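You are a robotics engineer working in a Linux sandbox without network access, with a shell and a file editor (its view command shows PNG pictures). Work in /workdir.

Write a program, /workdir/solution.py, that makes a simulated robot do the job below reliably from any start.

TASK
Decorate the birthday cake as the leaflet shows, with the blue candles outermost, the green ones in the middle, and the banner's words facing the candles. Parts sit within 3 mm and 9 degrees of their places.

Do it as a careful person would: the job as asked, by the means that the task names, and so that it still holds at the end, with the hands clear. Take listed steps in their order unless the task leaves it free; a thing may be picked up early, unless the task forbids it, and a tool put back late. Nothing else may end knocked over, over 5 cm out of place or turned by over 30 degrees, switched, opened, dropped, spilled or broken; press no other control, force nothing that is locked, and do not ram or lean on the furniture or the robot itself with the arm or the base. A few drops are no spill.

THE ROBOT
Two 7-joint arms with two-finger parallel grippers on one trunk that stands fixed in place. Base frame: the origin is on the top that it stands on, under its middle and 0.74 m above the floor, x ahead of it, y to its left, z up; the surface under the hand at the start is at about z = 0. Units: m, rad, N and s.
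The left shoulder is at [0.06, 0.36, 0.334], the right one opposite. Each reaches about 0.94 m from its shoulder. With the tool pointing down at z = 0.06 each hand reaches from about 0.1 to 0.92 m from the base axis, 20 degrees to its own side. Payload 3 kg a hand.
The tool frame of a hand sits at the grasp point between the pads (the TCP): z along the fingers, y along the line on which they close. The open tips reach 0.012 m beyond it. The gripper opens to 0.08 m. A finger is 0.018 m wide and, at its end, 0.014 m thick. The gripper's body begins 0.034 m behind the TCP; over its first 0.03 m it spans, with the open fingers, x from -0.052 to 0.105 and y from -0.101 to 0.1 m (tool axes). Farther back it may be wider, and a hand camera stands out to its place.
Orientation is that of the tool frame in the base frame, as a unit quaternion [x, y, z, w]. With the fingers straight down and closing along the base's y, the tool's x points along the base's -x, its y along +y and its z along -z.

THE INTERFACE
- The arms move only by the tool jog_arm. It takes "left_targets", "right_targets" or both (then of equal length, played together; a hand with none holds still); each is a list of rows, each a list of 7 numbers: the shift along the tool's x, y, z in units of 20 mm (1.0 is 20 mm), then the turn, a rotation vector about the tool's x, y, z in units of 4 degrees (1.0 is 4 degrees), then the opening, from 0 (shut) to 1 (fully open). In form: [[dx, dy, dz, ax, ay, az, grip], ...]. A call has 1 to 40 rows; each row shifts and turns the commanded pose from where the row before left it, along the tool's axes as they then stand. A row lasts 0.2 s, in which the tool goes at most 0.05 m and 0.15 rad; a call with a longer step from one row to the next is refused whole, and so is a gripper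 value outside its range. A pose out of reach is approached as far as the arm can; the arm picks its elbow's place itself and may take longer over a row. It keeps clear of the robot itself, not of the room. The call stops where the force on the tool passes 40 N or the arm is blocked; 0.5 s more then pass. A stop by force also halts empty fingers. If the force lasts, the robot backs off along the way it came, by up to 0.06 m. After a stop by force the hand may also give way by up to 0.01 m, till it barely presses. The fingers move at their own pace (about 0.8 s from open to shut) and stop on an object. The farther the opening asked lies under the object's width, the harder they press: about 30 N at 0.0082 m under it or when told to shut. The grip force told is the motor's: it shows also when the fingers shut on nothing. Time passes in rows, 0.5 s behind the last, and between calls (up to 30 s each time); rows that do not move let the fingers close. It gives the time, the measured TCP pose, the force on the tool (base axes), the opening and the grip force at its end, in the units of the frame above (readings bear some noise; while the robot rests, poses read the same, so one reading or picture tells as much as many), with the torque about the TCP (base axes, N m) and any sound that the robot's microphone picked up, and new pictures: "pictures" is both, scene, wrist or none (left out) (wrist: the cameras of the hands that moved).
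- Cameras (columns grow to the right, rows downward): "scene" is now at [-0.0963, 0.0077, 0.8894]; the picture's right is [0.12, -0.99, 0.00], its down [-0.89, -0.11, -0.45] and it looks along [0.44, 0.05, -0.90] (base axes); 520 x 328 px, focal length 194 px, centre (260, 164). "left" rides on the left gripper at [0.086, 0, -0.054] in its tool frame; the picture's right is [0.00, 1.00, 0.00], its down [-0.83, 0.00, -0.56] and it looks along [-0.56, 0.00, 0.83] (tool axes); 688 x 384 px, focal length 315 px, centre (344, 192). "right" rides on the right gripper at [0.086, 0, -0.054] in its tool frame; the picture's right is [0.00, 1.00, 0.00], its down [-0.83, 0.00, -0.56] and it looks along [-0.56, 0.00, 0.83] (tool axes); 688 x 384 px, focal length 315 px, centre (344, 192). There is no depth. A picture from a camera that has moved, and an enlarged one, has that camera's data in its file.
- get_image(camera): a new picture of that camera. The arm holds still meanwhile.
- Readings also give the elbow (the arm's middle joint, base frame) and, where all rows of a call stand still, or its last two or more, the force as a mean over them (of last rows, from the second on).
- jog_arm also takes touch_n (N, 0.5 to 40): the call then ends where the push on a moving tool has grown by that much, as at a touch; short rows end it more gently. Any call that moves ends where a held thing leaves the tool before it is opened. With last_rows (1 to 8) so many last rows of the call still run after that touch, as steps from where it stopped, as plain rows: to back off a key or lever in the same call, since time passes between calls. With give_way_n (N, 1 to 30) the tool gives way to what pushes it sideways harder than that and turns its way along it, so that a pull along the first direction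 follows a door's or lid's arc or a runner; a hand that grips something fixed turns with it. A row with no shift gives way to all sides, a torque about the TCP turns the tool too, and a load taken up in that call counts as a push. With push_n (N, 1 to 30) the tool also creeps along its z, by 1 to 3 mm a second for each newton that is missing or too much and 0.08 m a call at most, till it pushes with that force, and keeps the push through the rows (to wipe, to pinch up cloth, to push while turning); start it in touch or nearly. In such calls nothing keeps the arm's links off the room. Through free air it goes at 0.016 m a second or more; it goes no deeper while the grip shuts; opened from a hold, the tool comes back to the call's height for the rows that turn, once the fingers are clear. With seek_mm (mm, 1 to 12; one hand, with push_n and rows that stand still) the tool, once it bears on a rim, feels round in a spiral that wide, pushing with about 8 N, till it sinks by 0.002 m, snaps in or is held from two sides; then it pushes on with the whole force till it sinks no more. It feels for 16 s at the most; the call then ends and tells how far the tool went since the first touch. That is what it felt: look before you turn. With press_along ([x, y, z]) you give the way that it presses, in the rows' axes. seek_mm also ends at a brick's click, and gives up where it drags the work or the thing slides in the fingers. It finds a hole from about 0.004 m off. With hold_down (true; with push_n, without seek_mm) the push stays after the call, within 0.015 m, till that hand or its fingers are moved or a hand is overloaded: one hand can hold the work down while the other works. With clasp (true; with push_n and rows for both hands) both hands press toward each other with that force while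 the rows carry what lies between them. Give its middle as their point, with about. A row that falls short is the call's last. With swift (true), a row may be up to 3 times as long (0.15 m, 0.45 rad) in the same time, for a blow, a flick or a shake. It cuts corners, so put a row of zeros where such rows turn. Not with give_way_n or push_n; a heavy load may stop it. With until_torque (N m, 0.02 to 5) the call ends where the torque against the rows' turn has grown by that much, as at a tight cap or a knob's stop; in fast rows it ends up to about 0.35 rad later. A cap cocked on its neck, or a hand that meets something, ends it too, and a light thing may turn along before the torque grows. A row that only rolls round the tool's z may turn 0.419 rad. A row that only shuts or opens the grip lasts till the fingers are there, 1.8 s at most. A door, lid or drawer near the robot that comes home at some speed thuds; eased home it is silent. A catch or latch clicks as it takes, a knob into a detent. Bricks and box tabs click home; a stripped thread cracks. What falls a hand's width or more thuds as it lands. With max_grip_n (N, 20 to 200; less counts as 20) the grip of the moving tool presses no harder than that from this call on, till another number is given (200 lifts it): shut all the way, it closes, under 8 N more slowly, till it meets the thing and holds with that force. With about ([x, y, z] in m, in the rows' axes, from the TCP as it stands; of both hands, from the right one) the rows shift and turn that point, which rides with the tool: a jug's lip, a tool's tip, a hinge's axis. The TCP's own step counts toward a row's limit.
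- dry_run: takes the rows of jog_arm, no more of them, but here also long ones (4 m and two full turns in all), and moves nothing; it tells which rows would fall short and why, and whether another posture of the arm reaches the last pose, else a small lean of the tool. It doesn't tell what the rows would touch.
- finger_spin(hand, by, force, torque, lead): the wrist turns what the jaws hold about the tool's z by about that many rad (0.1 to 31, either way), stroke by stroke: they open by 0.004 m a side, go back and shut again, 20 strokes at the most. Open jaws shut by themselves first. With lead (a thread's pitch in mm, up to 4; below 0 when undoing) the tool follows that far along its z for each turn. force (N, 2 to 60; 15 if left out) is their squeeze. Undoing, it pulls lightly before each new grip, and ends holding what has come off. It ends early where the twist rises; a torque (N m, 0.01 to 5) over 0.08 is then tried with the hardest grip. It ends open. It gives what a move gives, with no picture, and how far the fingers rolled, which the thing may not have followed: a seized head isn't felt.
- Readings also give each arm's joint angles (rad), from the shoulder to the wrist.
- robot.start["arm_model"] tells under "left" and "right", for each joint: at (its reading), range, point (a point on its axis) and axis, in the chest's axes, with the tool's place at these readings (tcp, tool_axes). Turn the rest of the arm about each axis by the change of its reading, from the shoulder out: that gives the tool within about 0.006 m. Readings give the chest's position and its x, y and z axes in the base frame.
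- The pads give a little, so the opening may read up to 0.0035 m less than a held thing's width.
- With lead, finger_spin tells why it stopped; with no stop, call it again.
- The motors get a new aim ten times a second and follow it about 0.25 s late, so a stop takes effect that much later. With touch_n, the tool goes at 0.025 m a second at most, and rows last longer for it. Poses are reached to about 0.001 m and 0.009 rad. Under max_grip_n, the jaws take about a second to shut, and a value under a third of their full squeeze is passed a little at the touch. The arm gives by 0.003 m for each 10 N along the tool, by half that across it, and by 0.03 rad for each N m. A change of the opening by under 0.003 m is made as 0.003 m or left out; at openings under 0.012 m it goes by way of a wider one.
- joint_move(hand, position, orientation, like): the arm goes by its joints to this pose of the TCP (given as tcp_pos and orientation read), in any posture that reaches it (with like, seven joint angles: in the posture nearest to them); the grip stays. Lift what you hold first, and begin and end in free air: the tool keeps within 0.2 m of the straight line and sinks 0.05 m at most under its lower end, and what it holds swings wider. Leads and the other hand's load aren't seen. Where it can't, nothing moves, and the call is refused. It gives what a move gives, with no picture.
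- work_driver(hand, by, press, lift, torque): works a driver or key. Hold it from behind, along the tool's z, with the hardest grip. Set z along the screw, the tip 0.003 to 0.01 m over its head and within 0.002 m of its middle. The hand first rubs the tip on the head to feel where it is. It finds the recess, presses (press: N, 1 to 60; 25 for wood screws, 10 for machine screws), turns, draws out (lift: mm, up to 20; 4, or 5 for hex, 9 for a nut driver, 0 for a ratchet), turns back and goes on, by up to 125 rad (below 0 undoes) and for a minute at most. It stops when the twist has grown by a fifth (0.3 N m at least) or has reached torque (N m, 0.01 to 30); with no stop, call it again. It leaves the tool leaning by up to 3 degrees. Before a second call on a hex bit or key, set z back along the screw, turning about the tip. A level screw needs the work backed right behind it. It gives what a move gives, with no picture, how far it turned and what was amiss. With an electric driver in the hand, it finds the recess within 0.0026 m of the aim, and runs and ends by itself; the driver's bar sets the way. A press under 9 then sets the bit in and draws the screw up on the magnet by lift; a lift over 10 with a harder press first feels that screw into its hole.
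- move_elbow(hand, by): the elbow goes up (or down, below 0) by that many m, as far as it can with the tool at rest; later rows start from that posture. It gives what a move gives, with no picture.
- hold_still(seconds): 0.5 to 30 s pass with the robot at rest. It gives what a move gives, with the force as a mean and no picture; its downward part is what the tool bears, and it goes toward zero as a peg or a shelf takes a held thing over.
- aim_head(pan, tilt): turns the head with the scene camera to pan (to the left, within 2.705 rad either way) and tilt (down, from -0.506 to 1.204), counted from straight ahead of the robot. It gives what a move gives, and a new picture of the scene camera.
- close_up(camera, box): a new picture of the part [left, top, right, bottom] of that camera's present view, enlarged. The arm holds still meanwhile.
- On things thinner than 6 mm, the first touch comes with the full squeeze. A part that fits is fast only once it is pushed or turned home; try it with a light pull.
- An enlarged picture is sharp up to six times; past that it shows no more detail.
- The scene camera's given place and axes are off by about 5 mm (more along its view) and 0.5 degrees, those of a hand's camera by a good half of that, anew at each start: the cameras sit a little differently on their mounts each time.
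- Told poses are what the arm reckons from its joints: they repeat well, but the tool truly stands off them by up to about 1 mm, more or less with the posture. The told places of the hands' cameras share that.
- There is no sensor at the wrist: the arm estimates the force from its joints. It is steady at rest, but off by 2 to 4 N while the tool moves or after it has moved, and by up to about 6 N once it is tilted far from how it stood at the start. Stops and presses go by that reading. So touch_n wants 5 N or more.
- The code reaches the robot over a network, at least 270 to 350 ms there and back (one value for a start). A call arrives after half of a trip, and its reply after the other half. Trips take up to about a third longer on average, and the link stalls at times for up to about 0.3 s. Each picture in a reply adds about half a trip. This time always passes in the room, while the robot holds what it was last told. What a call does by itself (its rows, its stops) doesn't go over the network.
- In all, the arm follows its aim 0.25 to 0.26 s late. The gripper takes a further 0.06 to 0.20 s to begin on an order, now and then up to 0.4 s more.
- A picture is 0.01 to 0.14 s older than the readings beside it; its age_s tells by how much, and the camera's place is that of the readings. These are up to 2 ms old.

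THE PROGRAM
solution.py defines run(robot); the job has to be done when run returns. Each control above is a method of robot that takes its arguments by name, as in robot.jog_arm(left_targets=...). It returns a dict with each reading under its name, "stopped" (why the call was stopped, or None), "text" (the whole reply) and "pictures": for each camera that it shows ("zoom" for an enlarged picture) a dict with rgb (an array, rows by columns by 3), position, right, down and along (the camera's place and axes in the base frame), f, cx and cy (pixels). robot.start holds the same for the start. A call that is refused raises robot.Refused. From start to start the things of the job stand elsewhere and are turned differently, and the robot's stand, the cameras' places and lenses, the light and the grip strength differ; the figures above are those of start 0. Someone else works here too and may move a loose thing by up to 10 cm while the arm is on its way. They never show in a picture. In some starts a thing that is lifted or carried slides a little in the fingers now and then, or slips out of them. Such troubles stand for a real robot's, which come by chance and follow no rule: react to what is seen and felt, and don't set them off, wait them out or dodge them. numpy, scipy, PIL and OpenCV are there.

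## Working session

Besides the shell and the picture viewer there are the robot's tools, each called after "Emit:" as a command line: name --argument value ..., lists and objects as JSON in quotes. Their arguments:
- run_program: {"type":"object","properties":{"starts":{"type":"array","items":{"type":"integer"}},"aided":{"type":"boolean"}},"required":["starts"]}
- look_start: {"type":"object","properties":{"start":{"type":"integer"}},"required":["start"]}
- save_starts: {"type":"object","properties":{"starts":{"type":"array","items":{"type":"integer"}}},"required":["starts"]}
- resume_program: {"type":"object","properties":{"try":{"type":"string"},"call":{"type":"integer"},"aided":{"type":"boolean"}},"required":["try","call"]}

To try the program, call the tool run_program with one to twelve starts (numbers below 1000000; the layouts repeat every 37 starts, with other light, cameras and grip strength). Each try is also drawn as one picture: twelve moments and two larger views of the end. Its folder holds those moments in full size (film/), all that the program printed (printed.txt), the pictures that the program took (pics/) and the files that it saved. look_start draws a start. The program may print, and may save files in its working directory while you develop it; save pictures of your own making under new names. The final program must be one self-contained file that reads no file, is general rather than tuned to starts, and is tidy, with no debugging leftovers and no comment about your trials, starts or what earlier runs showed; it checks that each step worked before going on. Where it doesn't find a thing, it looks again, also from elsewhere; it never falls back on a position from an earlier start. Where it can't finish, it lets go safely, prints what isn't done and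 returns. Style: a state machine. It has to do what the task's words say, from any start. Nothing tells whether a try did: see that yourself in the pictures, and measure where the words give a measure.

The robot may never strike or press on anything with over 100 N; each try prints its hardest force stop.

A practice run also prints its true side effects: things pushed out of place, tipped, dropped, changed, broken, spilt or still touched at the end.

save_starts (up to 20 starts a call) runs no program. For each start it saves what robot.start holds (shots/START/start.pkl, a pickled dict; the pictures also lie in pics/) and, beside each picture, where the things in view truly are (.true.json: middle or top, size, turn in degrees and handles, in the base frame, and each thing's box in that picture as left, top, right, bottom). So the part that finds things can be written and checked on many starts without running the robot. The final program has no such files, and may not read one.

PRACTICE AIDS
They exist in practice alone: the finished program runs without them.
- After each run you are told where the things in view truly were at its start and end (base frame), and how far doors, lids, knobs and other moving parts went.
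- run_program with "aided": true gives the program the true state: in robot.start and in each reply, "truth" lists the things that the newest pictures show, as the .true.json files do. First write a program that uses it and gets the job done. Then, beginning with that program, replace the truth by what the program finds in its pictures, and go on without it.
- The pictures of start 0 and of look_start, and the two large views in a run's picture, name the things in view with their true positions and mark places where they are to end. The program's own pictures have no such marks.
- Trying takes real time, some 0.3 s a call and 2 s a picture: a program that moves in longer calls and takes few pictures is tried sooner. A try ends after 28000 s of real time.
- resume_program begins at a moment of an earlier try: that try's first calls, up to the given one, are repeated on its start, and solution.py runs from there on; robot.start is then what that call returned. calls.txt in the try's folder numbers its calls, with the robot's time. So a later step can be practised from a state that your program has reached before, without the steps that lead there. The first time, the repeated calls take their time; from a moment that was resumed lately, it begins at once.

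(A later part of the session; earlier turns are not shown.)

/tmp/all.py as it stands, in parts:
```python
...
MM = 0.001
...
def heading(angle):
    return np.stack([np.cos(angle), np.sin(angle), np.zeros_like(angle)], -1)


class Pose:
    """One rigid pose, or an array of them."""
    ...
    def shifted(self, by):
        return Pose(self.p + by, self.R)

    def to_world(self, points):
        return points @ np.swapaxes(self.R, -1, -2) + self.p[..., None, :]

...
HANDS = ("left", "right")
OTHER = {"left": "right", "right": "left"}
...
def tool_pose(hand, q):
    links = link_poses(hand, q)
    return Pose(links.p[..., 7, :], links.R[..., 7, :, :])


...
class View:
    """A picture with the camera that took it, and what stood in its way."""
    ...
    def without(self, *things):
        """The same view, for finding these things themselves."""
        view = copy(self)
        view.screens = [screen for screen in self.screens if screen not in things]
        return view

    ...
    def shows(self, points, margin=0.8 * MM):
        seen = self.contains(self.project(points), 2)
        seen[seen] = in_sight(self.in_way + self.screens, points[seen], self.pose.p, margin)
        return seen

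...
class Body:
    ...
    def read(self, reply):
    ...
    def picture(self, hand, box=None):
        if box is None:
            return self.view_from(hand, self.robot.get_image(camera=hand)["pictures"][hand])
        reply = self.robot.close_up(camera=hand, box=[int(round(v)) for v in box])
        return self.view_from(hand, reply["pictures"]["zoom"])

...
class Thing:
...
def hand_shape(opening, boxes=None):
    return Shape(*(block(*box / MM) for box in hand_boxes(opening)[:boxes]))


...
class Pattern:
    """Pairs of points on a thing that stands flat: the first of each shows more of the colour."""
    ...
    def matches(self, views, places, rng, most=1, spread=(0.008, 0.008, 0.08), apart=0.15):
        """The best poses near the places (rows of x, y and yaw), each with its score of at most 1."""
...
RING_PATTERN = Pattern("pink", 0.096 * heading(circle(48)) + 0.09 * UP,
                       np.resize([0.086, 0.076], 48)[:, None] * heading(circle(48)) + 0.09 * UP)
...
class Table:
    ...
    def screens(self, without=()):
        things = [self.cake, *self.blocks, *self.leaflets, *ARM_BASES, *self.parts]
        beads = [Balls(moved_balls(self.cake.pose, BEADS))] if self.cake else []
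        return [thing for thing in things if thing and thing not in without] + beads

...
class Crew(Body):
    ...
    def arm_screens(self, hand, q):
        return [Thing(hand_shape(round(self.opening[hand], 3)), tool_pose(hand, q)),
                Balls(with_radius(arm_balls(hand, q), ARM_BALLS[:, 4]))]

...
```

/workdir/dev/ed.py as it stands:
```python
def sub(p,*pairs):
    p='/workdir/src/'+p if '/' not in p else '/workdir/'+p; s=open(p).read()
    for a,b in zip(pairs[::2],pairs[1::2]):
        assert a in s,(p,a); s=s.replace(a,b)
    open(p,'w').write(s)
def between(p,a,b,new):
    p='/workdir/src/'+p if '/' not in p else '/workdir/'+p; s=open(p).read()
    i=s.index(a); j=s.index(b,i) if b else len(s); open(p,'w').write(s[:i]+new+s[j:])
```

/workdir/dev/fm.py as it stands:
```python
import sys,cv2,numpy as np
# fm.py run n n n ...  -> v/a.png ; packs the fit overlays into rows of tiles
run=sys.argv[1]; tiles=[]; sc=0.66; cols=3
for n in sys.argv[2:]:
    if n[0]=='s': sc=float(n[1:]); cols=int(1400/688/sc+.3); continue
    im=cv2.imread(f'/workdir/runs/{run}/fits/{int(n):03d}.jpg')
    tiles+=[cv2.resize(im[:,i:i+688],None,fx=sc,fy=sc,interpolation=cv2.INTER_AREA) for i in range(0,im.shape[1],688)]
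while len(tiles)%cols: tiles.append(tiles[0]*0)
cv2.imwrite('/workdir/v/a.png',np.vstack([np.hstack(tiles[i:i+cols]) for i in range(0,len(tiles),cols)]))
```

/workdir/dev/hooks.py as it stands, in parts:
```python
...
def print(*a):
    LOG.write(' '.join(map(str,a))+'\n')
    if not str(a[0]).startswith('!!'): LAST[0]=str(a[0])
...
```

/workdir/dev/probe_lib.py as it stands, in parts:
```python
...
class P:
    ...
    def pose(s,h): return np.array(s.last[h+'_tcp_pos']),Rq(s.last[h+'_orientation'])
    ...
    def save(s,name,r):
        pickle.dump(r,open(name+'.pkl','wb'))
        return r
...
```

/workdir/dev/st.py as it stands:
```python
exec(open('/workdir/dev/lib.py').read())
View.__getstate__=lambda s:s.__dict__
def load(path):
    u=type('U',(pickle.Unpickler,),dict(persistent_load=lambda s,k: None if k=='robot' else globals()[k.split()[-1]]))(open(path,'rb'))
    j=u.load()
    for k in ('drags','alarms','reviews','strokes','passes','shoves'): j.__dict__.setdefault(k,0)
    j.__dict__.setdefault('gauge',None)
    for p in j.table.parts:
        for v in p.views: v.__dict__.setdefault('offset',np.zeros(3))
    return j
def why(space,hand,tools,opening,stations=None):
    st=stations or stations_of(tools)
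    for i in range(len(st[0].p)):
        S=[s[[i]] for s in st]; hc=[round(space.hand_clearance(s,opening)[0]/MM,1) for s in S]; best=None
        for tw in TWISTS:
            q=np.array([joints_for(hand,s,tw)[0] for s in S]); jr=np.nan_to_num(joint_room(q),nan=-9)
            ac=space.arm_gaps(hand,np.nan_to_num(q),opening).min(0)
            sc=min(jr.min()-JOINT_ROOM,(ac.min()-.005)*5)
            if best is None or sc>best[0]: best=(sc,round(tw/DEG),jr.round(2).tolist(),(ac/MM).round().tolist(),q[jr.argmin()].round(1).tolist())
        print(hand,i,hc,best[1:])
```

View /workdir/runs/026_start21/film.png

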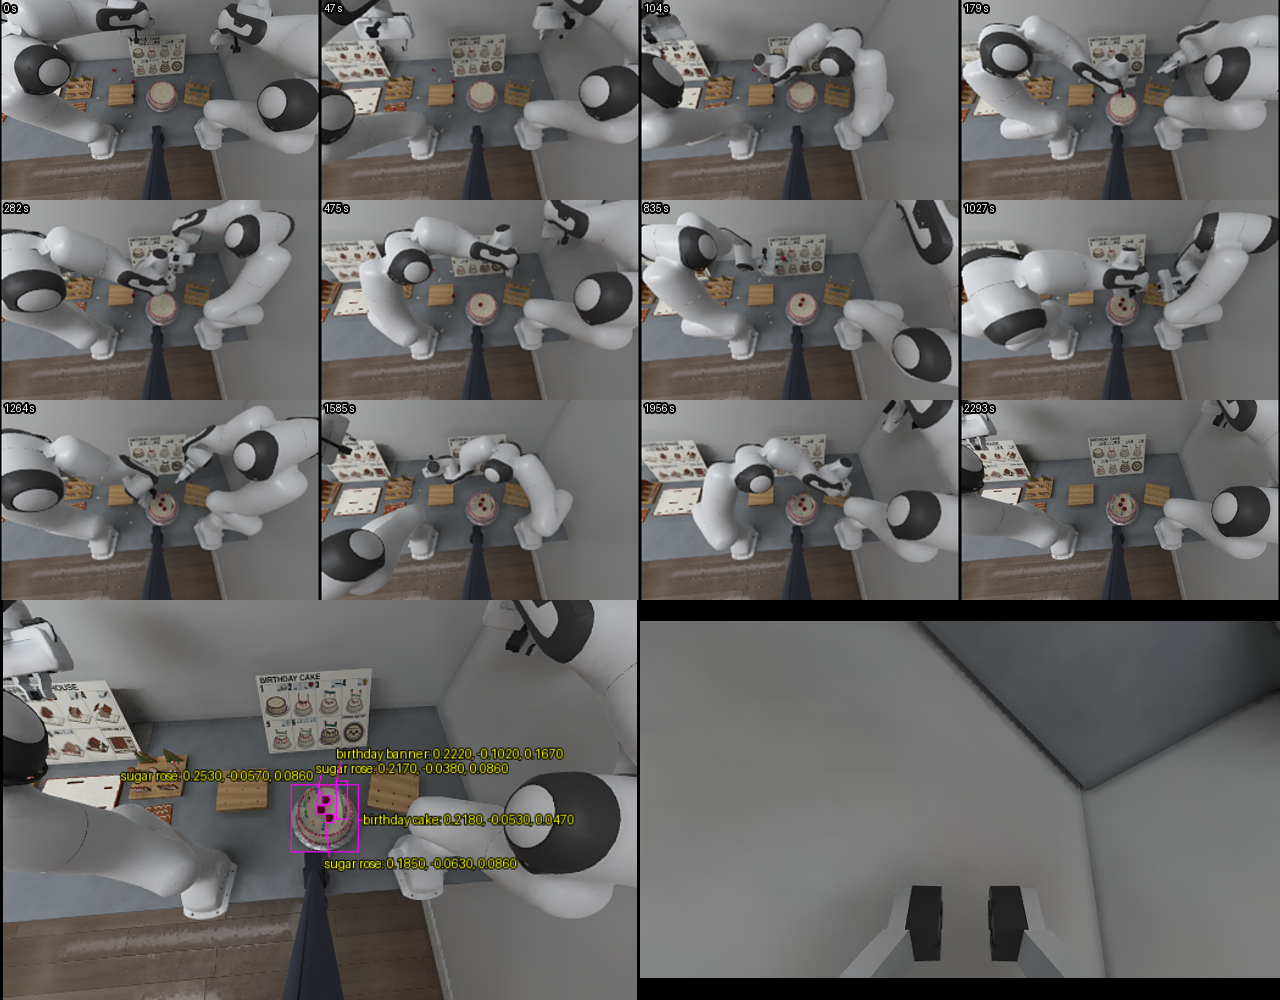

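```bash
cd /workdir; awk '/== choose/{c++} {print substr($0,1,165)}' runs/026_start21/log.txt | sed -n '24,215p' | grep -av "move \|== recover\|TROUBLE"
```

```text
== choose call=25 t=17 real=195 cpu=31 pics=18 seat=None
== plan call=25 t=17 real=223 cpu=37 pics=18 seat=the red rose at (0, -14) mm
== approach call=25 t=17 real=226 cpu=38 pics=18 seat=the red rose at (0, -14) mm
  reach left w=4 lean=135 cost=3.4 at=[332.  167.   68.1] z=[-0.69, 0.08, -0.72]
    [27] jog left n=1 d=[0. 0. 0.] g=16.0 open=15.8 F=[ 0.5 -0.2  0.1] 
  stay wood 19 1.00
  fit#15 refit_board board q=0.95 sup=[0.95] seen=[531] strain=0.8 d=[-1.1 -1.9 -0.1] rot=0.1 at=[356.7 256.   15.2] tilt=0.0
  fit#16 measure_part rose q=0.89 sup=[0.88, 0.89] seen=[93, 100] strain=1.7 d=[-1.3 -3.1  0.7] rot=0.1 at=[328.5 161.7  52. ] tilt=171.9
    [30] jog left n=2 d=[-35.6   3.2  37.9] g=16.0 open=15.8 F=[ 0.1 -1.1  0.8] 
  fit#17 measure_part rose q=0.81 sup=[0.82, 0.81, 0.82] seen=[28, 27, 61] strain=1.9 d=[ 1.5 -2.4  5.7] rot=3.7 at=[327.6 156.1  26.9] tilt=172.4
== plan call=31 t=64 real=254 cpu=39 pics=21 seat=the red rose at (0, -14) mm
== approach call=31 t=64 real=256 cpu=40 pics=21 seat=the red rose at (0, -14) mm
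  reach left w=4 lean=135 cost=4.6 at=[328.5 155.5  41.6] z=[-0.04, 0.62, -0.78]
    [33] jog left n=1 d=[0. 0. 0.] g=16.0 open=15.8 F=[ 1.7  0.2 -0.5] 
  stay wood 19 1.00
  fit#18 refit_board board q=0.93 sup=[0.93] seen=[443] strain=0.8 d=[ 0.  -0.2 -0.4] rot=0.0 at=[356.8 255.7  14.6] tilt=0.0
    [36] jog left n=2 d=[-31.1   3.4  38.8] g=16.0 open=15.8 F=[ 0.6 -0.2  0.2] 
    [38] jog left n=11 d=[ 0.5  0.1 50.3] g=16.0 open=15.8 F=[1.3 1.3 3.2] stopped in row 9 (left hand): the force on the tool changed by as much as was asked; the c
    [39] jog left n=1 d=[0. 0. 0.] g=21.8 open=21.8 F=[1.  2.1 0.8] 
    [40] jog left n=2 d=[ -0.7  -0.5 -31.1] g=21.8 open=21.8 F=[ 1.5 -0.4  0. ] 
the left hand did not get hold of the rose
== choose call=40 t=77 real=275 cpu=40 pics=24 seat=the red rose at (0, -14) mm
== plan call=40 t=77 real=288 cpu=44 pics=24 seat=the red rose at (0, -14) mm
== approach call=40 t=77 real=290 cpu=45 pics=24 seat=the red rose at (0, -14) mm
  reach right w=4 lean=135 cost=3.6 at=[478.5 155.   33.1] z=[0.34, -0.05, -0.94]
    [44] jog right n=1 d=[0. 0. 0.] g=16.0 open=16.0 F=[-1.9  0.1 -0.6] 
  fit#19 refit_board board q=0.89 sup=[0.89] seen=[305] strain=0.8 d=[ 0.4 -0.1 -0.2] rot=0.3 at=[357.2 255.6  14.8] tilt=0.0
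  fit#20 measure_part rose q=0.78 sup=[0.85, 0.73] seen=[100, 126] strain=0.9 d=[-0.6 -1.3 -0.1] rot=2.0 at=[478.9 161.1  20.1] tilt=140.5
    [47] jog right n=2 d=[-6.  16.4 47.1] g=16.0 open=16.0 F=[-1.9  0.6  0.2] 
  fit#21 measure_part rose q=0.80 sup=[0.82, 0.86, 0.73] seen=[98, 91, 125] strain=1.0 d=[0.5 0.1 0.3] rot=2.6 at=[479.4 161.2  20.4] tilt=143.0
    [49] jog right n=10 d=[-1.2  0.4 49.6] g=16.0 open=16.0 F=[-1.1  0.7  1.2] 
    [50] jog right n=1 d=[0. 0. 0.] g=0.0 open=2.5 F=[-1.1  0.4  0.8] 
    [51] jog right n=8 d=[ 15.3 -24.2 -74.7] g=0.0 open=2.9 F=[-2.7  1.6 -2.7] 
== carry call=51 t=101 real=327 cpu=46 pics=27 seat=the red rose at (0, -14) mm
== hand_over call=52 t=101 real=329 cpu=47 pics=28 seat=the red rose at (0, -14) mm
    [53] jog left n=1 d=[0. 0. 0.] g=38.0 open=37.8 F=[ 1.1 -0.9 -1.6] 
  fit#22 measure_held rose q=0.93 sup=[0.96, 0.72] seen=[90, 17] strain=1.6 d=[-1.5 -0.1  1.8] rot=4.8 at=[515.8 175.5 232.2] tilt=73.9
    [58] jog left n=3 d=[-3.7 -6.2 45. ] g=38.0 open=37.8 F=[-1.1 -1.1 -1.5] 
  fit#23 measure_held rose q=0.92 sup=[0.93, 0.8] seen=[92, 7] strain=1.2 d=[ 0.  -0.5  1.6] rot=3.1 at=[515.7 175.2 233.8] tilt=70.6
    [61] jog left n=6 d=[-3.6 -0.2 29.8] g=38.0 open=37.8 F=[-0.4 -0.8 -2. ] 
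    [62] jog left n=1 d=[0. 0. 0.] g=0.0 open=27.3 F=[ 2.5 -0.6 -2.3] 
    [63] jog right n=1 d=[0. 0. 0.] g=16.0 open=16.0 F=[-3.5  0.6  1. ] 
    [64] jog right n=4 d=[ -0.1  -0.  -50. ] g=16.0 open=16.0 F=[-2.1  2.2 -2.2] 
== carry call=64 t=124 real=379 cpu=49 pics=32 seat=the red rose at (0, -14) mm
  fit#24 measure_held rose q=0.73 sup=[0.73] seen=[100] strain=1.1 d=[-0.7 -0.   0.4] rot=3.7 at=[514.5 174.8 234.1] tilt=68.3
== align call=65 t=124 real=382 cpu=50 pics=33 seat=the red rose at (0, -14) mm
  reach left w=28 lean=4 cost=0.3 at=[315.1 -44.4 106.7] z=[0.03, 0.07, -1.0]
  fit#25 register hole q=0.42 sup=[0.36, 0.49] seen=[15, 14] strain=1.9 d=[-0.7  0.9  1.3] rot=0.0 at=[315.  -43.2  87.3] tilt=0.0
  fit#26 register hole q=0.40 sup=[0.37, 0.44, 0.38] seen=[15, 14, 14] strain=1.4 d=[-1.4  1.2  0.4] rot=0.0 at=[314.3 -42.9  86.5] tilt=0.0
  fit#27 register hole q=0.42 sup=[0.37, 0.44, 0.38, 0.49] seen=[15, 14, 14, 15] strain=1.6 d=[-1.2  0.5  0.2] rot=0.0 at=[314.5 -43.6  86.3] tilt=0.0
  fit#28 register hole q=0.45 sup=[0.37, 0.46, 0.38, 0.49, 0.55] seen=[15, 14, 14, 15, 13] strain=1.7 d=[-1.2  0.3  0.2] rot=0.0 at=[314.5 -43.8  86.2] tilt=0.0
  fit#29 measure_held rose q=0.66 sup=[0.7, 0.73, 0.4, 0.73, 0.77] seen=[93, 50, 91, 58, 112] strain=3.5 d=[ 0.  -1.2  0.3] rot=7.1 at=[315.6 -44.8 169.1] tilt=7.3
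    [84] jog left n=4 d=[-2.7 -1.9 56.2] g=0.0 open=27.3 F=[ 0.6 -1.4  4.1] 
  fit#30 register hole q=0.43 sup=[0.23, 0.66] seen=[14, 13] strain=0.7 d=[ 0.1 -0.   0. ] rot=0.0 at=[314.6 -43.8  86.2] tilt=0.0
  fit#31 measure_held rose q=0.83 sup=[0.82, 0.84] seen=[83, 109] strain=2.3 d=[-0.9  1.5  0.3] rot=4.4 at=[313.2 -43.  113.5] tilt=2.9
  fit#32 register hole q=0.44 sup=[0.44, 0.67, 0.19] seen=[15, 13, 13] strain=1.6 d=[-0.   0.1 -0. ] rot=0.0 at=[314.6 -43.7  86.2] tilt=0.0
  fit#33 measure_held rose q=0.82 sup=[0.85, 0.84, 0.76] seen=[82, 108, 58] strain=1.8 d=[-1.8 -0.6  0.1] rot=3.0 at=[312.1 -43.  113.2] tilt=3.9
  fit#34 register hole q=0.40 sup=[0.4, 0.65, 0.19, 0.37] seen=[14, 13, 13, 14] strain=1.6 d=[-0.   0.1 -0. ] rot=0.0 at=[314.5 -43.7  86.2] tilt=0.0
  fit#35 measure_held rose q=0.84 sup=[0.83, 0.86, 0.75, 0.92] seen=[82, 108, 64, 68] strain=0.8 d=[-0.7 -0.  -0.2] rot=1.7 at=[311.4 -43.  113. ] tilt=3.9
  fit#36 register hole q=0.41 sup=[0.46, 0.67, 0.17, 0.28, 0.46] seen=[12, 13, 13, 14, 12] strain=1.7 d=[-0. -0. -0.] rot=0.0 at=[314.5 -43.7  86.2] tilt=0.0
  fit#37 measure_held rose q=0.85 sup=[0.85, 0.87, 0.78, 0.91, 0.81] seen=[88, 107, 65, 68, 87] strain=0.6 d=[-0.2 -0.1  0.1] rot=0.0 at=[311.1 -43.  113. ] tilt=4.4
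the seat of the red rose at (0, -14) mm is not to be made out
== hand_over call=96 t=202 real=588 cpu=68 pics=45 seat=the red rose at (0, -14) mm
    [97] jog right n=1 d=[0. 0. 0.] g=16.0 open=16.0 F=[-1.1 -1.2  1.4] 
  fit#38 measure_held rose q=0.85 sup=[0.84, 0.87] seen=[92, 85] strain=0.7 d=[ 0.9 -0.  -0.3] rot=0.0 at=[ 483.2 -171.   219.7] tilt=51.2
    [104] jog right n=3 d=[-1.   0.9 44.6] g=16.0 open=16.0 F=[-3.5 -0.3  0.5] 
  fit#39 measure_held rose q=0.88 sup=[0.89, 0.87] seen=[88, 82] strain=0.2 d=[-0.2  0.1 -0.1] rot=0.0 at=[ 483.1 -170.9  219.5] tilt=50.7
    [107] jog right n=7 d=[-0.9 -0.  30.4] g=16.0 open=16.0 F=[-2.9 -0.7 -0.6] 
    [108] jog right n=1 d=[0. 0. 0.] g=0.0 open=2.5 F=[-3.3 -0.9  0.1] 
    [109] jog left n=1 d=[0. 0. 0.] g=38.0 open=37.8 F=[ 0.1  0.2 -1.3] 
    [110] jog left n=4 d=[  0.2  -0.  -50. ] g=38.0 open=37.8 F=[-1.1  0.7 -1.8] 
== carry call=110 t=230 real=651 cpu=71 pics=49 seat=the red rose at (0, -14) mm
  fit#40 measure_held rose q=0.77 sup=[0.77] seen=[89] strain=0.7 d=[ 0.4 -0.4  0.7] rot=0.0 at=[ 483.5 -171.4  220.1] tilt=50.6
== hand_over call=111 t=230 real=653 cpu=71 pics=50 seat=the red rose at (0, -14) mm
    [112] jog left n=1 d=[0. 0. 0.] g=38.0 open=37.8 F=[-1.2  0.8 -1.8] 
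  fit#41 measure_held rose q=0.86 sup=[0.93, 0.78] seen=[90, 90] strain=0.8 d=[ 0.3 -0.1  1. ] rot=0.0 at=[472.2 -83.2 193.6] tilt=67.0
    [118] jog left n=3 d=[-1.1  0.3 44.7] g=38.0 open=37.8 F=[-1.  -0.7 -0.9] 
  fit#42 measure_held rose q=0.84 sup=[0.89, 0.78] seen=[92, 89] strain=0.3 d=[ 0.  -0.1 -0.2] rot=0.0 at=[472.2 -83.3 193.5] tilt=67.3
    [121] jog left n=6 d=[ 1.1  0.2 30. ] g=38.0 open=37.8 F=[-1.3 -0.3 -1.9] 
    [122] jog left n=1 d=[0. 0. 0.] g=0.0 open=27.3 F=[-3.4  0.5 -1.4] 
    [123] jog right n=1 d=[0. 0. 0.] g=16.0 open=16.0 F=[-3.   1.7  0.6] 
    [124] jog right n=4 d=[  0.1  -0.1 -50. ] g=16.0 open=16.0 F=[-3.3  1.9 -0.8] 
== carry call=124 t=255 real=711 cpu=73 pics=54 seat=the red rose at (0, -14) mm
  fit#43 measure_held rose q=0.79 sup=[0.79] seen=[94] strain=0.8 d=[-0.1  0.6 -0.7] rot=0.0 at=[473.  -82.6 192.7] tilt=67.6
== align call=125 t=255 real=713 cpu=74 pics=55 seat=the red rose at (0, -14) mm
  reach left w=28 lean=0 cost=0.3 at=[315.7 -43.5 106.1] z=[0.0, -0.01, -1.0]
  fit#44 register hole q=0.39 sup=[0.38, 0.39] seen=[15, 12] strain=1.2 d=[-2.5 -0.9 -0.1] rot=0.0 at=[313.2 -44.9  85.9] tilt=0.0
  fit#45 register hole q=0.33 sup=[0.36, 0.38, 0.24] seen=[15, 12, 13] strain=1.0 d=[-1.6 -0.3  0.1] rot=0.0 at=[314.1 -44.3  86.1] tilt=0.0
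  fit#46 register hole q=0.30 sup=[0.36, 0.35, 0.24, 0.25] seen=[15, 12, 13, 12] strain=1.0 d=[-1.6 -0.8 -0.1] rot=0.0 at=[314.  -44.8  86. ] tilt=0.0
  fit#47 register hole q=0.34 sup=[0.35, 0.38, 0.42, 0.25, 0.32] seen=[15, 12, 13, 12, 15] strain=1.4 d=[-2.4 -1.2 -0.2] rot=0.0 at=[313.3 -45.3  85.9] tilt=0.0
the seat of the red rose at (0, -14) mm is not to be made out
== survey call=147 t=301 real=843 cpu=87 pics=62 seat=the red rose at (0, -14) mm
  fit#48 fit_cake hole q=0.86 sup=[0.86] seen=[191] strain=1.0 d=[0. 0. 0.] rot=0.0 at=[217.  -41.4  86. ] tilt=0.0
  fit#49 refit_board board q=0.90 sup=[0.95, 0.88, 0.85] seen=[759, 774, 266] strain=1.6 d=[-1.9 -3.3  0.1] rot=0.6 at=[ 310.3 -332.4   12.1] tilt=0.0
  fit#50 other_board board q=0.86 sup=[0.96, 0.82, 0.89] seen=[43, 753, 740] strain=1.7 d=[0. 0. 0.] rot=0.0 at=[355.8 257.6  15.1] tilt=0.0
== carry call=155 t=318 real=905 cpu=94 pics=66 seat=the red rose at (0, -14) mm
  fit#51 measure_held rose q=0.86 sup=[0.86] seen=[89] strain=0.8 d=[-0.4 -0.2  1. ] rot=0.0 at=[344.3 321.5 484.4] tilt=27.3
== align call=156 t=318 real=916 cpu=95 pics=67 seat=the red rose at (0, -14) mm
  reach left w=28 lean=1 cost=0.5 at=[216.9 -36.1 105.5] z=[0.0, -0.01, -1.0]
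  fit#52 register hole q=0.81 sup=[0.91, 0.7] seen=[15, 13] strain=0.7 d=[-0.2 -0.9  0.3] rot=0.0 at=[216.4 -38.2  86.4] tilt=0.0
  fit#53 measure_held rose q=0.86 sup=[0.78, 0.94] seen=[85, 85] strain=0.8 d=[ 0.3  0.4 -0.7] rot=0.0 at=[216.9 -38.  168. ] tilt=0.8
    [163] jog left n=4 d=[-1.1  0.6 54.8] g=0.0 open=27.3 F=[ 1.1  0.7 -0.7] 
  fit#54 register hole q=0.86 sup=[0.85, 0.87] seen=[15, 13] strain=0.6 d=[ 0.1  0.  -0. ] rot=0.0 at=[216.5 -38.1  86.4] tilt=0.0
  fit#55 measure_held rose q=0.80 sup=[0.82, 0.79] seen=[87, 104] strain=0.9 d=[-0.3  0.5 -0.4] rot=1.6 at=[216.6 -37.5 112.6] tilt=0.1
== insert call=165 t=339 real=960 cpu=98 pics=73 seat=the red rose at (0, -14) mm
    [166] jog left n=1 d=[0.6 0.1 1.9] g=0.0 open=27.3 F=[ 1.2  1.  -0.8] 
    [167] jog left n=7 d=[-0.2 -0.1  6.5] g=0.0 open=27.3 F=[ 0.8  0.4 -1.8] 
    [168] jog left n=7 d=[-0.6 -0.1 15.8] g=0.0 open=27.3 F=[ 0.4  0.7 -0.7] 
    [169] jog left n=1 d=[0. 0. 0.] g=38.0 open=38.2 F=[ 0.2  0.8 -0.5] 
    [170] jog left n=4 d=[ -0.1  -0.1 -50. ] g=38.0 open=38.2 F=[-0.3  0.3 -1.2] 
== check call=170 t=350 real=982 cpu=98 pics=73 seat=the red rose at (0, -14) mm
  fit#56 fit_seated rose q=0.87 sup=[0.92, 0.82] seen=[91, 93] strain=1.2 d=[-0.7  0.1 -0.3] rot=0.0 at=[216.1 -37.7  85.8] tilt=1.2
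    [173] jog left n=3 d=[  1.1  -0.3 -50. ] g=38.0 open=38.2 F=[ 0.  -0.7 -0.8] 
the red rose at (0, -14) mm is in place
  truth [] mine [216.1 -37.7  85.8]
== choose call=173 t=353 real=988 cpu=98 pics=75 seat=the red rose at (0, -14) mm
== plan call=173 t=353 real=994 cpu=99 pics=75 seat=the red rose at (-34, 8) mm
== approach call=173 t=353 real=998 cpu=100 pics=75 seat=the red rose at (-34, 8) mm
  reach left w=4 lean=135 cost=5.4 at=[328.5 155.5  41.6] z=[-0.04, 0.62, -0.78]
    [177] jog left n=1 d=[0. 0. 0.] g=16.0 open=18.5 F=[ 0.3  1.  -0.3] 
  stay wood 20 1.00
  fit#57 refit_board board q=0.93 sup=[0.93] seen=[443] strain=1.0 d=[ 1.  -1.6 -0.3] rot=0.1 at=[356.8 256.   14.8] tilt=0.0
    [180] jog left n=2 d=[-31.1   2.7  39.3] g=16.0 open=15.5 F=[0.4 0.2 1.5] 
    [182] jog left n=11 d=[ 0.7  0.2 50.2] g=16.0 open=15.5 F=[1.  0.2 2.8] stopped in row 9 (left hand): the force on the tool changed by as much as was asked; the 
    [183] jog left n=1 d=[0. 0. 0.] g=21.5 open=21.6 F=[1.2 0.6 0.7] 
    [184] jog left n=2 d=[ -1.2   0.  -30.7] g=21.5 open=21.6 F=[0.8 0.7 0.6] 
the left hand did not get hold of the rose
```

```bash
cd /workdir; cat > dev/ends.py <<'EOF'
# ends.py RUN : montage of the last review picture(s) of every start of a run
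import sys,glob,cv2,numpy as np,os
run=sys.argv[1]; back=int(sys.argv[2]) if len(sys.argv)>2 else 1; ims=[]
for d in sorted(glob.glob(f'/workdir/runs/{run}_start*'),key=lambda s:int(s.split('start')[1])):
    p=sorted(glob.glob(d+'/pics/*.png')+glob.glob(d+'/pics/*.jpg'),key=lambda s:int(os.path.basename(s).split('_')[0]))
    im=cv2.imread(p[-back]); im=cv2.resize(np.clip(im*(125/max(im.mean(),60)),0,255).astype(np.uint8),(516,288))
    cv2.putText(im,d.split('_')[-1],(4,20),0,.7,(0,255,255),2); ims.append(im)
while len(ims)%3: ims.append(ims[0]*0)
cv2.imwrite('/workdir/v/ends.png',np.vstack([np.hstack(ims[i:i+3]) for i in range(0,len(ims),3)]))
EOF
ls runs/026_start20/pics | tail -4; python dev/ends.py 026 1; for f in runs/026_start*/log.txt; do awk '/== align/{a++; n=0} /stay pink/{if(!n)b++; n=1} /== (insert|recover|start_over)/{n=1} END{print FILENAME, "aligns",a,"judged",b}' $f; done; grep -ah "stay pink" runs/02[36]_start*/log.txt | awk '{print $4}' | sort -n | awk '{v[NR]=$1} END{print NR, v[1],v[2],v[3],v[5],v[10],v[20],v[int(NR/2)]}'
```

```text
920_zoom.json
920_zoom.png
922_zoom.json
922_zoom.png
runs/026_start20/log.txt aligns 20 judged 
runs/026_start21/log.txt aligns 23 judged 
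runs/026_start22/log.txt aligns 20 judged 
runs/026_start23/log.txt aligns 20 judged 
runs/026_start24/log.txt aligns 20 judged 
runs/026_start25/log.txt aligns 20 judged 
runs/026_start26/log.txt aligns 21 judged 
runs/026_start27/log.txt aligns 21 judged 
runs/026_start28/log.txt aligns 20 judged 
runs/026_start29/log.txt aligns 20 judged 
runs/026_start30/log.txt aligns 20 judged 
runs/026_start31/log.txt aligns 20 judged 
0       
```

View /workdir/v/ends.png

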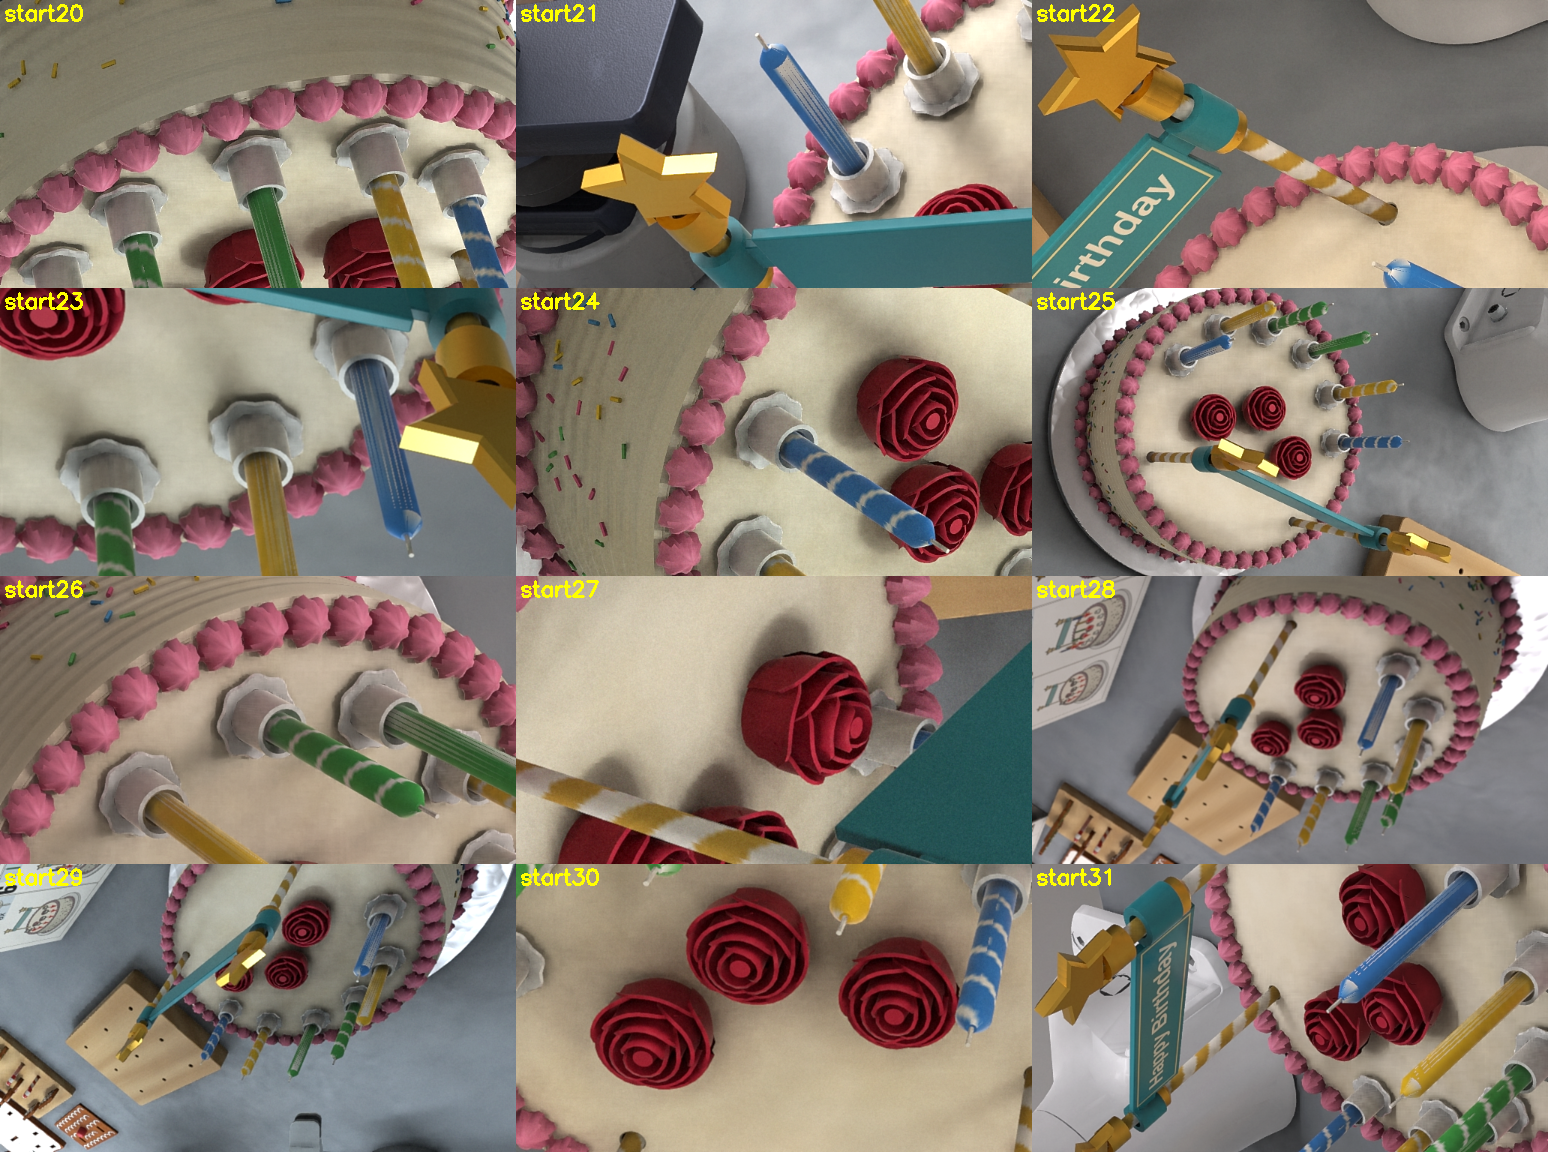

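```bash
cd /workdir; for r in 013 017 018 020; do echo $r $(grep -ah "stay pink" runs/${r}_start*/log.txt | wc -l); done; grep -ah "stay pink" runs/01[378]_start*/log.txt | awk '{print $4}' | sort -n | head -12 | tr '\n' ' '; echo; ls runs/026_start21/pics | grep png | sort -n | sed -n '30,50p' | tr '\n' ' '; echo; sed -n 62,80p runs/026_start21/calls.txt; cat runs/026_start21/pics/$(ls runs/026_start21/pics | grep json | sort -n | sed -n 36p); sed -n '/^class Pattern/,/^def border_pattern/p' src/e_fit.py; sed -n '/^class Thing/,/^class Fit/p' src/e_fit.py | head -70
```

```text
013 0
017 0
018 0
020 0

062_zoom.png 067_zoom.png 073_zoom.png 074_zoom.png 076_zoom.png 077_zoom.png 083_zoom.png 091_left.png 092_right.png 093_zoom.png 094_zoom.png 097_zoom.png 102_zoom.png 107_zoom.png 109_zoom.png 110_zoom.png 113_zoom.png 117_zoom.png 123_zoom.png 130_zoom.png 131_zoom.png 
62 121.0 s jog_arm
63 122.3 s jog_arm
64 124.0 s jog_arm
65 124.3 s close_up
66 128.5 s joint_move
67 132.8 s joint_move
68 136.6 s joint_move
69 141.1 s joint_move
70 141.5 s get_image
71 142.2 s get_image
72 142.7 s close_up
73 143.2 s close_up
74 148.2 s joint_move
75 148.5 s close_up
76 155.2 s joint_move
77 157.9 s joint_move
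78 159.4 s joint_move
79 159.8 s close_up
80 163.7 s joint_move
{"position": [0.5108, 0.272, 0.1769], "right": [0.9986, 0.0517, 0.0163], "down": [-0.0291, 0.2563, 0.9662], "along": [0.0458, -0.9652, 0.2574], "f": 737.0, "cx": 345.2, "cy": -44.5, "age_s": 0.031}class Pattern:
    """Pairs of points on a thing that stands flat: the first of each shows more of the colour."""
    colour: str
    on: np.ndarray
    off: np.ndarray

    def scores(self, poses, views):
        total, count = np.zeros((2, len(poses.p), len(self.on)), np.float32)
        points = poses.to_world(np.concatenate([self.on, self.off]))
        for view in views:
            pixels = view.project(points)
            values = np.where(view.contains(pixels), view.sample(view.mask(self.colour), pixels), np.nan)
            on, off = np.split(values, 2, 1)
            contrast = np.clip((on - off) / 0.3, -1, 1)
            total, count = total + np.nan_to_num(contrast), count + np.isfinite(contrast)
        return (total / np.maximum(count, 1)).mean(-1)

    def matches(self, views, places, rng, most=1, spread=(0.008, 0.008, 0.08), apart=0.15):
        """The best poses near the places (rows of x, y and yaw), each with its score of at most 1."""
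        scores = np.concatenate([self.scores(flat_pose(*rows.T), views)
                                 for rows in np.array_split(places, len(places) // 4000 + 1)])
        found = []
        for _ in range(most):
            best = places[scores.argmax()]
            scores[norm(places[:, :2] - best[:2]) < apart] = -1
            for size in (1, 0.6, 0.35, 0.2):
                trials = best + size * np.array(spread) * rng.normal(size=(300, 3))
                results = self.scores(flat_pose(*trials.T), views)
                best = trials[np.argsort(-results)[:6]].mean(0)
            found.append((flat_pose(*best), results.max()))
        return found


def border_pattern(colour, points, inward, widths):
class Thing:
    shape: Shape
    pose: Pose

    @property
    def middle(self):
        return self.pose.at(*self.shape.middle)

    @property
    def corners(self):
        return self.pose.to_world(self.shape.corners)

    def hides(self, points, eye, margin):
        return self.shape.hides(self.pose.to_local(points), (eye - self.pose.p) @ self.pose.R, margin)


@dataclass(eq=False)
class Balls:
    """A chain of balls, as a screen."""
    balls: np.ndarray

    def hides(self, points, eye, margin):
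        sight, centres = (points - eye)[:, None], self.balls[:, :3] - eye
        share = np.clip(dot(sight, centres) / dot(sight, sight), 0, 1)
        return (norm(share[..., None] * sight - centres) < self.balls[:, 3] + margin).any(-1)


@cache
def hand_shape(opening, boxes=None):
    return Shape(*(block(*box / MM) for box in hand_boxes(opening)[:boxes]))


class Freedom:
    """The ways in which a pose may be off: shifts, and turns about a pivot, each of its usual size."""

    def __init__(self, pivot, shifts=(), turns=()):
        self.pivot = pivot
        self.twists = np.array([[*v, 0, 0, 0] for v in shifts] + [[0, 0, 0, *v] for v in turns])

    def apply(self, pose, amounts):
        twist = amounts @ self.twists
        spin = rotation(twist[..., 3:])
        return Pose(self.pivot + twist[..., :3] + spin @ (pose.p - self.pivot), spin @ pose.R)


CHANCE_SUPPORT = 0.4
GOOD_FIT = 0.5
SURE_FIT = 0.62
LEAST_OUTLINE = 40  # millimetres of a part's outline that a view has to show for a measurement


@dataclass
class Fit:
```

```bash
cd /workdir; export OMP_NUM_THREADS=1; cat > dev/t_moved.py <<'EOF'
exec(open('/workdir/dev/st.py').read())
import glob,re,ast,json
def pic(f):
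    c=json.load(open(f[:-4]+'.json')); R=np.stack([c['right'],c['down'],c['along']],-1)
    return View(Pose(c['position'],Rotation.from_matrix(R).as_matrix()),c['f'],np.array([c['cx'],c['cy']])-.5,cv2.imread(f)[:,:,::-1].copy())
def verdict(t,view,pose):
    view=view.without(t.cake,*(s for s in view.screens if isinstance(s,Balls))); P=RING_PATTERN
    on,off=(view.shows(pose.to_world(side),3*MM) for side in (P.on,P.off)); seen=on&off
    if seen.sum()<3: return seen.sum(),np.nan
    return seen.sum(),Pattern(P.colour,P.on[seen],P.off[seen]).matches([view],np.array([[*pose.p[:2],pose.yaw]]),t.rng,spread=(.002,.002,.01))[0][1]
rng=np.random.default_rng(0); out=[]
for d in sys.argv[1:]:
    d='/workdir/runs/'+d
    wide=[f for f in sorted(glob.glob(d+'/pics/*.png'),key=lambda s:int(s.split('/')[-1].split('_')[0])) if ('left' in f or 'right' in f) and '/000_' not in f]
    gets=[int(l.split()[0]) for l in open(d+'/calls.txt') if 'get_image' in l]; assert len(gets)==len(wide),(len(gets),len(wide))
    Q={int(l.split()[0]):[np.array(ast.literal_eval(x)) for x in re.findall(r'\[.*?\]',l)[:2]] for l in open(d+'/q.txt')}
    states=sorted(glob.glob(d+'/states/*.pkl'))
    for l in open(d+'/log.txt',errors='ignore'):
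        if not l.startswith('== align') or 'in the stand' in l: continue
        c=int(l.split()[2][5:]); i=next(k for k,g in enumerate(gets) if g>c)
        if i+1>=len(gets) or gets[i+1]!=gets[i]+1: continue
        j=load([s for s in states if int(s.split('/')[-1][:4])<=c][-1]); t=j.table; cr=j.crew; q=dict(zip(HANDS,Q[max(k for k in Q if k<gets[i])])); r=[]
        fake=t.cake.pose.shifted(rng.uniform(.015,.1)*heading(np.array(rng.uniform(0,7))))
        for h,f in zip(HANDS,wide[i:i+2]):
            v=pic(f); v.cast=cr.cast[h]; v.in_way=[Thing(hand_shape(.02,6),tool_pose(h,q[h])),*cr.arm_screens(OTHER[h],q[OTHER[h]])]; v.screens=t.screens()
            r+=[*verdict(t,v,t.cake.pose),*verdict(t,v,fake)]
        out.append((int(d.split('start')[1]),c,*r))
np.save('/tmp/mv_'+sys.argv[1],np.array(out))
EOF
(python dev/t_moved.py 026_start2{0,1,2,3,4,5} & python dev/t_moved.py 026_start{26,27,28,29,30,31}; wait); python - <<'EOF'
import numpy as np,glob
np.set_printoptions(suppress=True,precision=2,linewidth=150)
A=np.concatenate([np.load(f) for f in glob.glob('/tmp/mv_*.npy')]); print(len(A))
print('best count pct',np.percentile(np.maximum(A[:,2],A[:,6]),[0,2,10,25,50]))
T=np.concatenate([A[:,[0,1,2,3]],A[:,[0,1,6,7]]]); F=np.concatenate([A[:,[0,1,4,5]],A[:,[0,1,8,9]]])
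for lo,hi in((3,8),(8,12),(12,19),(19,49)):
    t=T[(T[:,2]>=lo)&(T[:,2]<hi)]; f=F[(F[:,2]>=lo)&(F[:,2]<hi)]
    print(lo,hi,len(t),'true',np.sort(t[:,3])[:8],'fake',np.percentile(f[:,3],[50,90,95,100]))
print(T[T[:,3]<.5])
EOF
```

```text
242
best count pct [ 7.   10.82 18.1  22.   28.  ]
3 8 14 true [0.5  0.57 0.86 1.   1.   1.   1.   1.  ] fake [0.2  0.44 0.58 1.  ]
8 12 34 true [0.45 0.82 0.83 0.9  0.9  0.9  0.91 0.91] fake [0.2  0.42 0.85 1.  ]
12 19 73 true [0.38 0.6  0.6  0.62 0.63 0.65 0.71 0.72] fake [0.11 0.24 0.29 1.  ]
19 49 361 true [0.04 0.05 0.06 0.06 0.07 0.09 0.25 0.27] fake [0.07 0.18 0.25 0.86]
[[ 21.    65.    35.     0.06]
 [ 21.   125.    32.     0.06]
 [ 21.   156.    24.     0.04]
 [ 22.   757.    11.     0.45]
 [ 24.   225.    37.     0.27]
 [ 24.   598.    24.     0.29]
 [ 25.    97.    35.     0.49]
 [ 25.   529.    19.     0.37]
 [ 25.   871.    28.     0.46]
 [ 29.   444.    16.     0.38]
 [ 20.   567.    21.     0.48]
 [ 21.    65.    41.     0.05]
 [ 21.   125.    44.     0.07]
 [ 21.   156.    32.     0.09]
 [ 25.   324.    29.     0.39]
 [ 30.   426.    35.     0.25]
 [ 30.   726.    27.     0.39]]
```

```bash
cd /workdir; cat > /tmp/e1.py <<'EOF'
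exec(open('/workdir/dev/ed.py').read())
between('g_table.py','        on, off = (view.without(thing).shows(','        shown = Pattern(','''        view = view.without(thing, *(screen for screen in view.screens if isinstance(screen, Balls)))
        on, off = (view.shows(thing.pose.to_world(side), 3 * MM) for side in (pattern.on, pattern.off))
        seen = on & off
        if seen.sum() < 14:
            return False
''')
EOF
python /tmp/e1.py; show(){ awk -v a=$2 -v b=$3 '/^== /{split($3,x,"="); c=x[2]} c>=a && c<=b {print substr($0,1,150)}' runs/026_start$1/log.txt | grep -av "move \|== recover\|TROUBLE\|stay wood\|refit_board\|== choose\|== plan\|other_board" | sed 's/ t=.*seat=/ /; s/ F=\[.*\]//'; echo; }; show 21 184 262; python dev/fm.py 026_start21 17
```

```text
== approach call=184 the red rose at (-34, 8) mm
  reach left w=4 lean=135 cost=4.9 at=[328.5 155.5  41.6] z=[-0.04, 0.62, -0.78]
    [186] jog left n=1 d=[0. 0. 0.] g=16.0 open=17.6 
    [189] jog left n=2 d=[-30.4   3.2  39.6] g=16.0 open=17.6 
    [191] jog left n=10 d=[-0.4  0.6 49.5] g=16.0 open=14.9 stopped in row 9 (left hand): the force on the tool changed by as much 
    [192] jog left n=1 d=[0. 0. 0.] g=20.9 open=21.0 
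    [193] jog left n=2 d=[ -0.5  -1.3 -30.5] g=20.9 open=21.0 
the left hand did not get hold of the rose
== approach call=193 the red rose at (-34, 8) mm
  reach left w=50 lean=123 cost=2.0 at=[329.  139.7  17.3] z=[-0.0, 0.37, -0.93]
    [195] jog left n=1 d=[0. 0. 0.] g=60.0 open=59.8 
  fit#60 measure_part rose q=0.88 sup=[0.84, 0.92] seen=[40, 33] strain=1.6 d=[-0.3  3.6 -2.7] rot=1.4 at=[328.4 155.9  17.6] tilt=141.5
no hand gets at the rose
== survey call=197 the red rose at (-34, 8) mm
  fit#61 fit_cake hole q=0.76 sup=[0.76] seen=[268] strain=1.0 d=[0. 0. 0.] rot=0.0 at=[216.6 -41.6  85.9] tilt=0.0
== approach call=204 the yellow post in the stand
  reach left w=6 lean=22 cost=0.3 at=[ 397.7 -277.   143. ] z=[-0.1, -0.36, -0.93]
    [207] jog left n=1 d=[0. 0. 0.] g=16.0 open=16.0 
  fit#65 measure_part post q=0.73 sup=[0.73] seen=[196] strain=2.5 d=[-1.1 -0.4 -0. ] rot=2.3 at=[ 395.7 -279.9   81. ] tilt=2.3
    [210] jog left n=2 d=[19.9 -4.5 46.8] g=16.0 open=16.0 
  fit#66 measure_part post q=0.74 sup=[0.73, 0.75] seen=[195, 232] strain=1.2 d=[ 0.  -1.1  0.1] rot=0.4 at=[ 395.8 -281.    81.1] tilt=2.7
    [212] jog left n=10 d=[-0.   0.5 49.8] g=16.0 open=16.0 
    [213] jog left n=1 d=[0. 0. 0.] g=0.0 open=5.5 
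    [214] jog left n=8 d=[-32.7   2.3 -73. ] g=0.0 open=5.5 
== carry call=214 the yellow post in the stand
  fit#67 measure_held post q=0.74 sup=[0.74] seen=[218] strain=1.1 d=[0.5 0.9 0.8] rot=1.9 at=[ 396.3 -279.9  162.5] tilt=1.8
== rake call=215 the yellow post in the stand
    [217] jog left n=33 d=[103.3  41.7  18.9] g=0.0 open=5.5 
    [218] jog left n=2 d=[-23.2   2.1 -26.1] g=0.0 open=5.5 
  fit#68 fit_loose rose q=0.81 sup=[0.81] seen=[90] strain=2.6 d=[0. 0. 0.] rot=0.0 at=[335.7 103.2  21.1] tilt=178.3
== carry call=220 the yellow post in the stand
  fit#69 measure_held post q=0.79 sup=[0.79] seen=[217] strain=0.3 d=[-0.5 -0.   0.4] rot=0.0 at=[407.8 152.  117.5] tilt=19.0
== rake call=221 the yellow post in the stand
    [223] jog left n=36 d=[-65.   83.5  61.2] g=0.0 open=5.5 
    [224] jog left n=2 d=[ -8.5 -20.1 -27.3] g=0.0 open=5.5 
== carry call=225 the yellow post in the stand
  fit#70 measure_held post q=0.82 sup=[0.82] seen=[213] strain=0.9 d=[ 1.  -3.4 -0.2] rot=3.0 at=[433.6 106.3  96.9] tilt=35.3
== search call=226 the yellow post in the stand
== carry call=228 the yellow post in the stand
  fit#71 measure_held post q=0.82 sup=[0.82] seen=[213] strain=0.1 d=[ 0.2 -0.   0. ] rot=0.0 at=[434.1 106.2  96.8] tilt=35.2
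== search call=229 the yellow post in the stand
  fit#72 fit_loose rose q=0.87 sup=[0.87] seen=[109] strain=0.8 d=[0. 0. 0.] rot=0.0 at=[604.2 329.8  20.9] tilt=147.7
== carry call=233 the yellow post in the stand
  fit#73 measure_held post q=0.65 sup=[0.65] seen=[213] strain=0.3 d=[ 0.5  0.4 -0.3] rot=0.0 at=[381.5 567.6 486.3] tilt=32.4
== rake call=234 the yellow post in the stand
    [237] jog left n=37 d=[105.4  52.7 -14.3] g=0.0 open=5.5 
    [238] jog left n=2 d=[-29.5   0.6 -18.9] g=0.0 open=5.5 
  fit#74 fit_loose candle holder q=0.35 sup=[0.35] seen=[82] strain=1.6 d=[0. 0. 0.] rot=0.0 at=[118.8 206.8   7. ] tilt=63.6
== carry call=240 the yellow post in the stand
  fit#75 measure_held post q=0.78 sup=[0.78] seen=[216] strain=0.7 d=[ 1.3 -0.4 -1. ] rot=0.6 at=[153.  161.7  98.9] tilt=35.9
== search call=241 the yellow post in the stand
  fit#76 fit_loose candle holder q=0.92 sup=[0.92] seen=[125] strain=1.6 d=[0. 0. 0.] rot=0.0 at=[126.9 190.3  13.3] tilt=111.0
== carry call=246 the yellow post in the stand
  fit#77 measure_held post q=0.73 sup=[0.73] seen=[213] strain=0.8 d=[-0.1 -1.1 -0.2] rot=0.0 at=[381.4 568.5 494.9] tilt=33.7
== align call=247 the yellow post in the stand
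  reach left w=6 lean=20 cost=0.1 at=[ 397.6 -277.6  144.9] z=[-0.12, -0.32, -0.94]
  fit#78 register hole q=0.99 sup=[0.99, 0.99] seen=[22, 19] strain=0.8 d=[ 1.1 -1.4 -0.1] rot=0.0 at=[ 398.  -280.9   23.9] tilt=0.0
  fit#79 measure_held post q=0.95 sup=[0.95, 0.97] seen=[30, 18] strain=0.5 d=[ 0.6  1.7 -0.3] rot=0.0 at=[ 397.6 -276.4  163.9] tilt=1.5
    [257] jog left n=4 d=[18.3  1.5 56. ] g=0.0 open=5.5 
  fit#80 register hole q=0.99 sup=[0.99, 0.99] seen=[19, 16] strain=0.5 d=[ 0. -0.  0.] rot=0.0 at=[ 398.  -280.9   23.9] tilt=0.0
  fit#81 measure_held post q=0.96 sup=[0.97, 0.96] seen=[29, 60] strain=0.9 d=[0.3 0.6 0.3] rot=0.0 at=[ 398.1 -282.   105. ] tilt=0.7
== insert call=259 the yellow post in the stand
    [260] jog left n=1 d=[ 1.1 -0.6  2.1] g=0.0 open=5.5 
    [261] jog left n=1 d=[ 0.2 -0.4 -0.1] g=0.0 open=5.5 
    [262] jog left n=7 d=[ 2.2 -0.   5.9] g=0.0 open=5.5 
    [263] jog left n=6 d=[ 4.3 -0.1 11.9] g=0.0 open=5.5 
    [264] jog left n=1 d=[0. 0. 0.] g=16.0 open=15.5 
    [265] jog left n=4 d=[  0.  -0. -50.] g=16.0 open=15.5 
```

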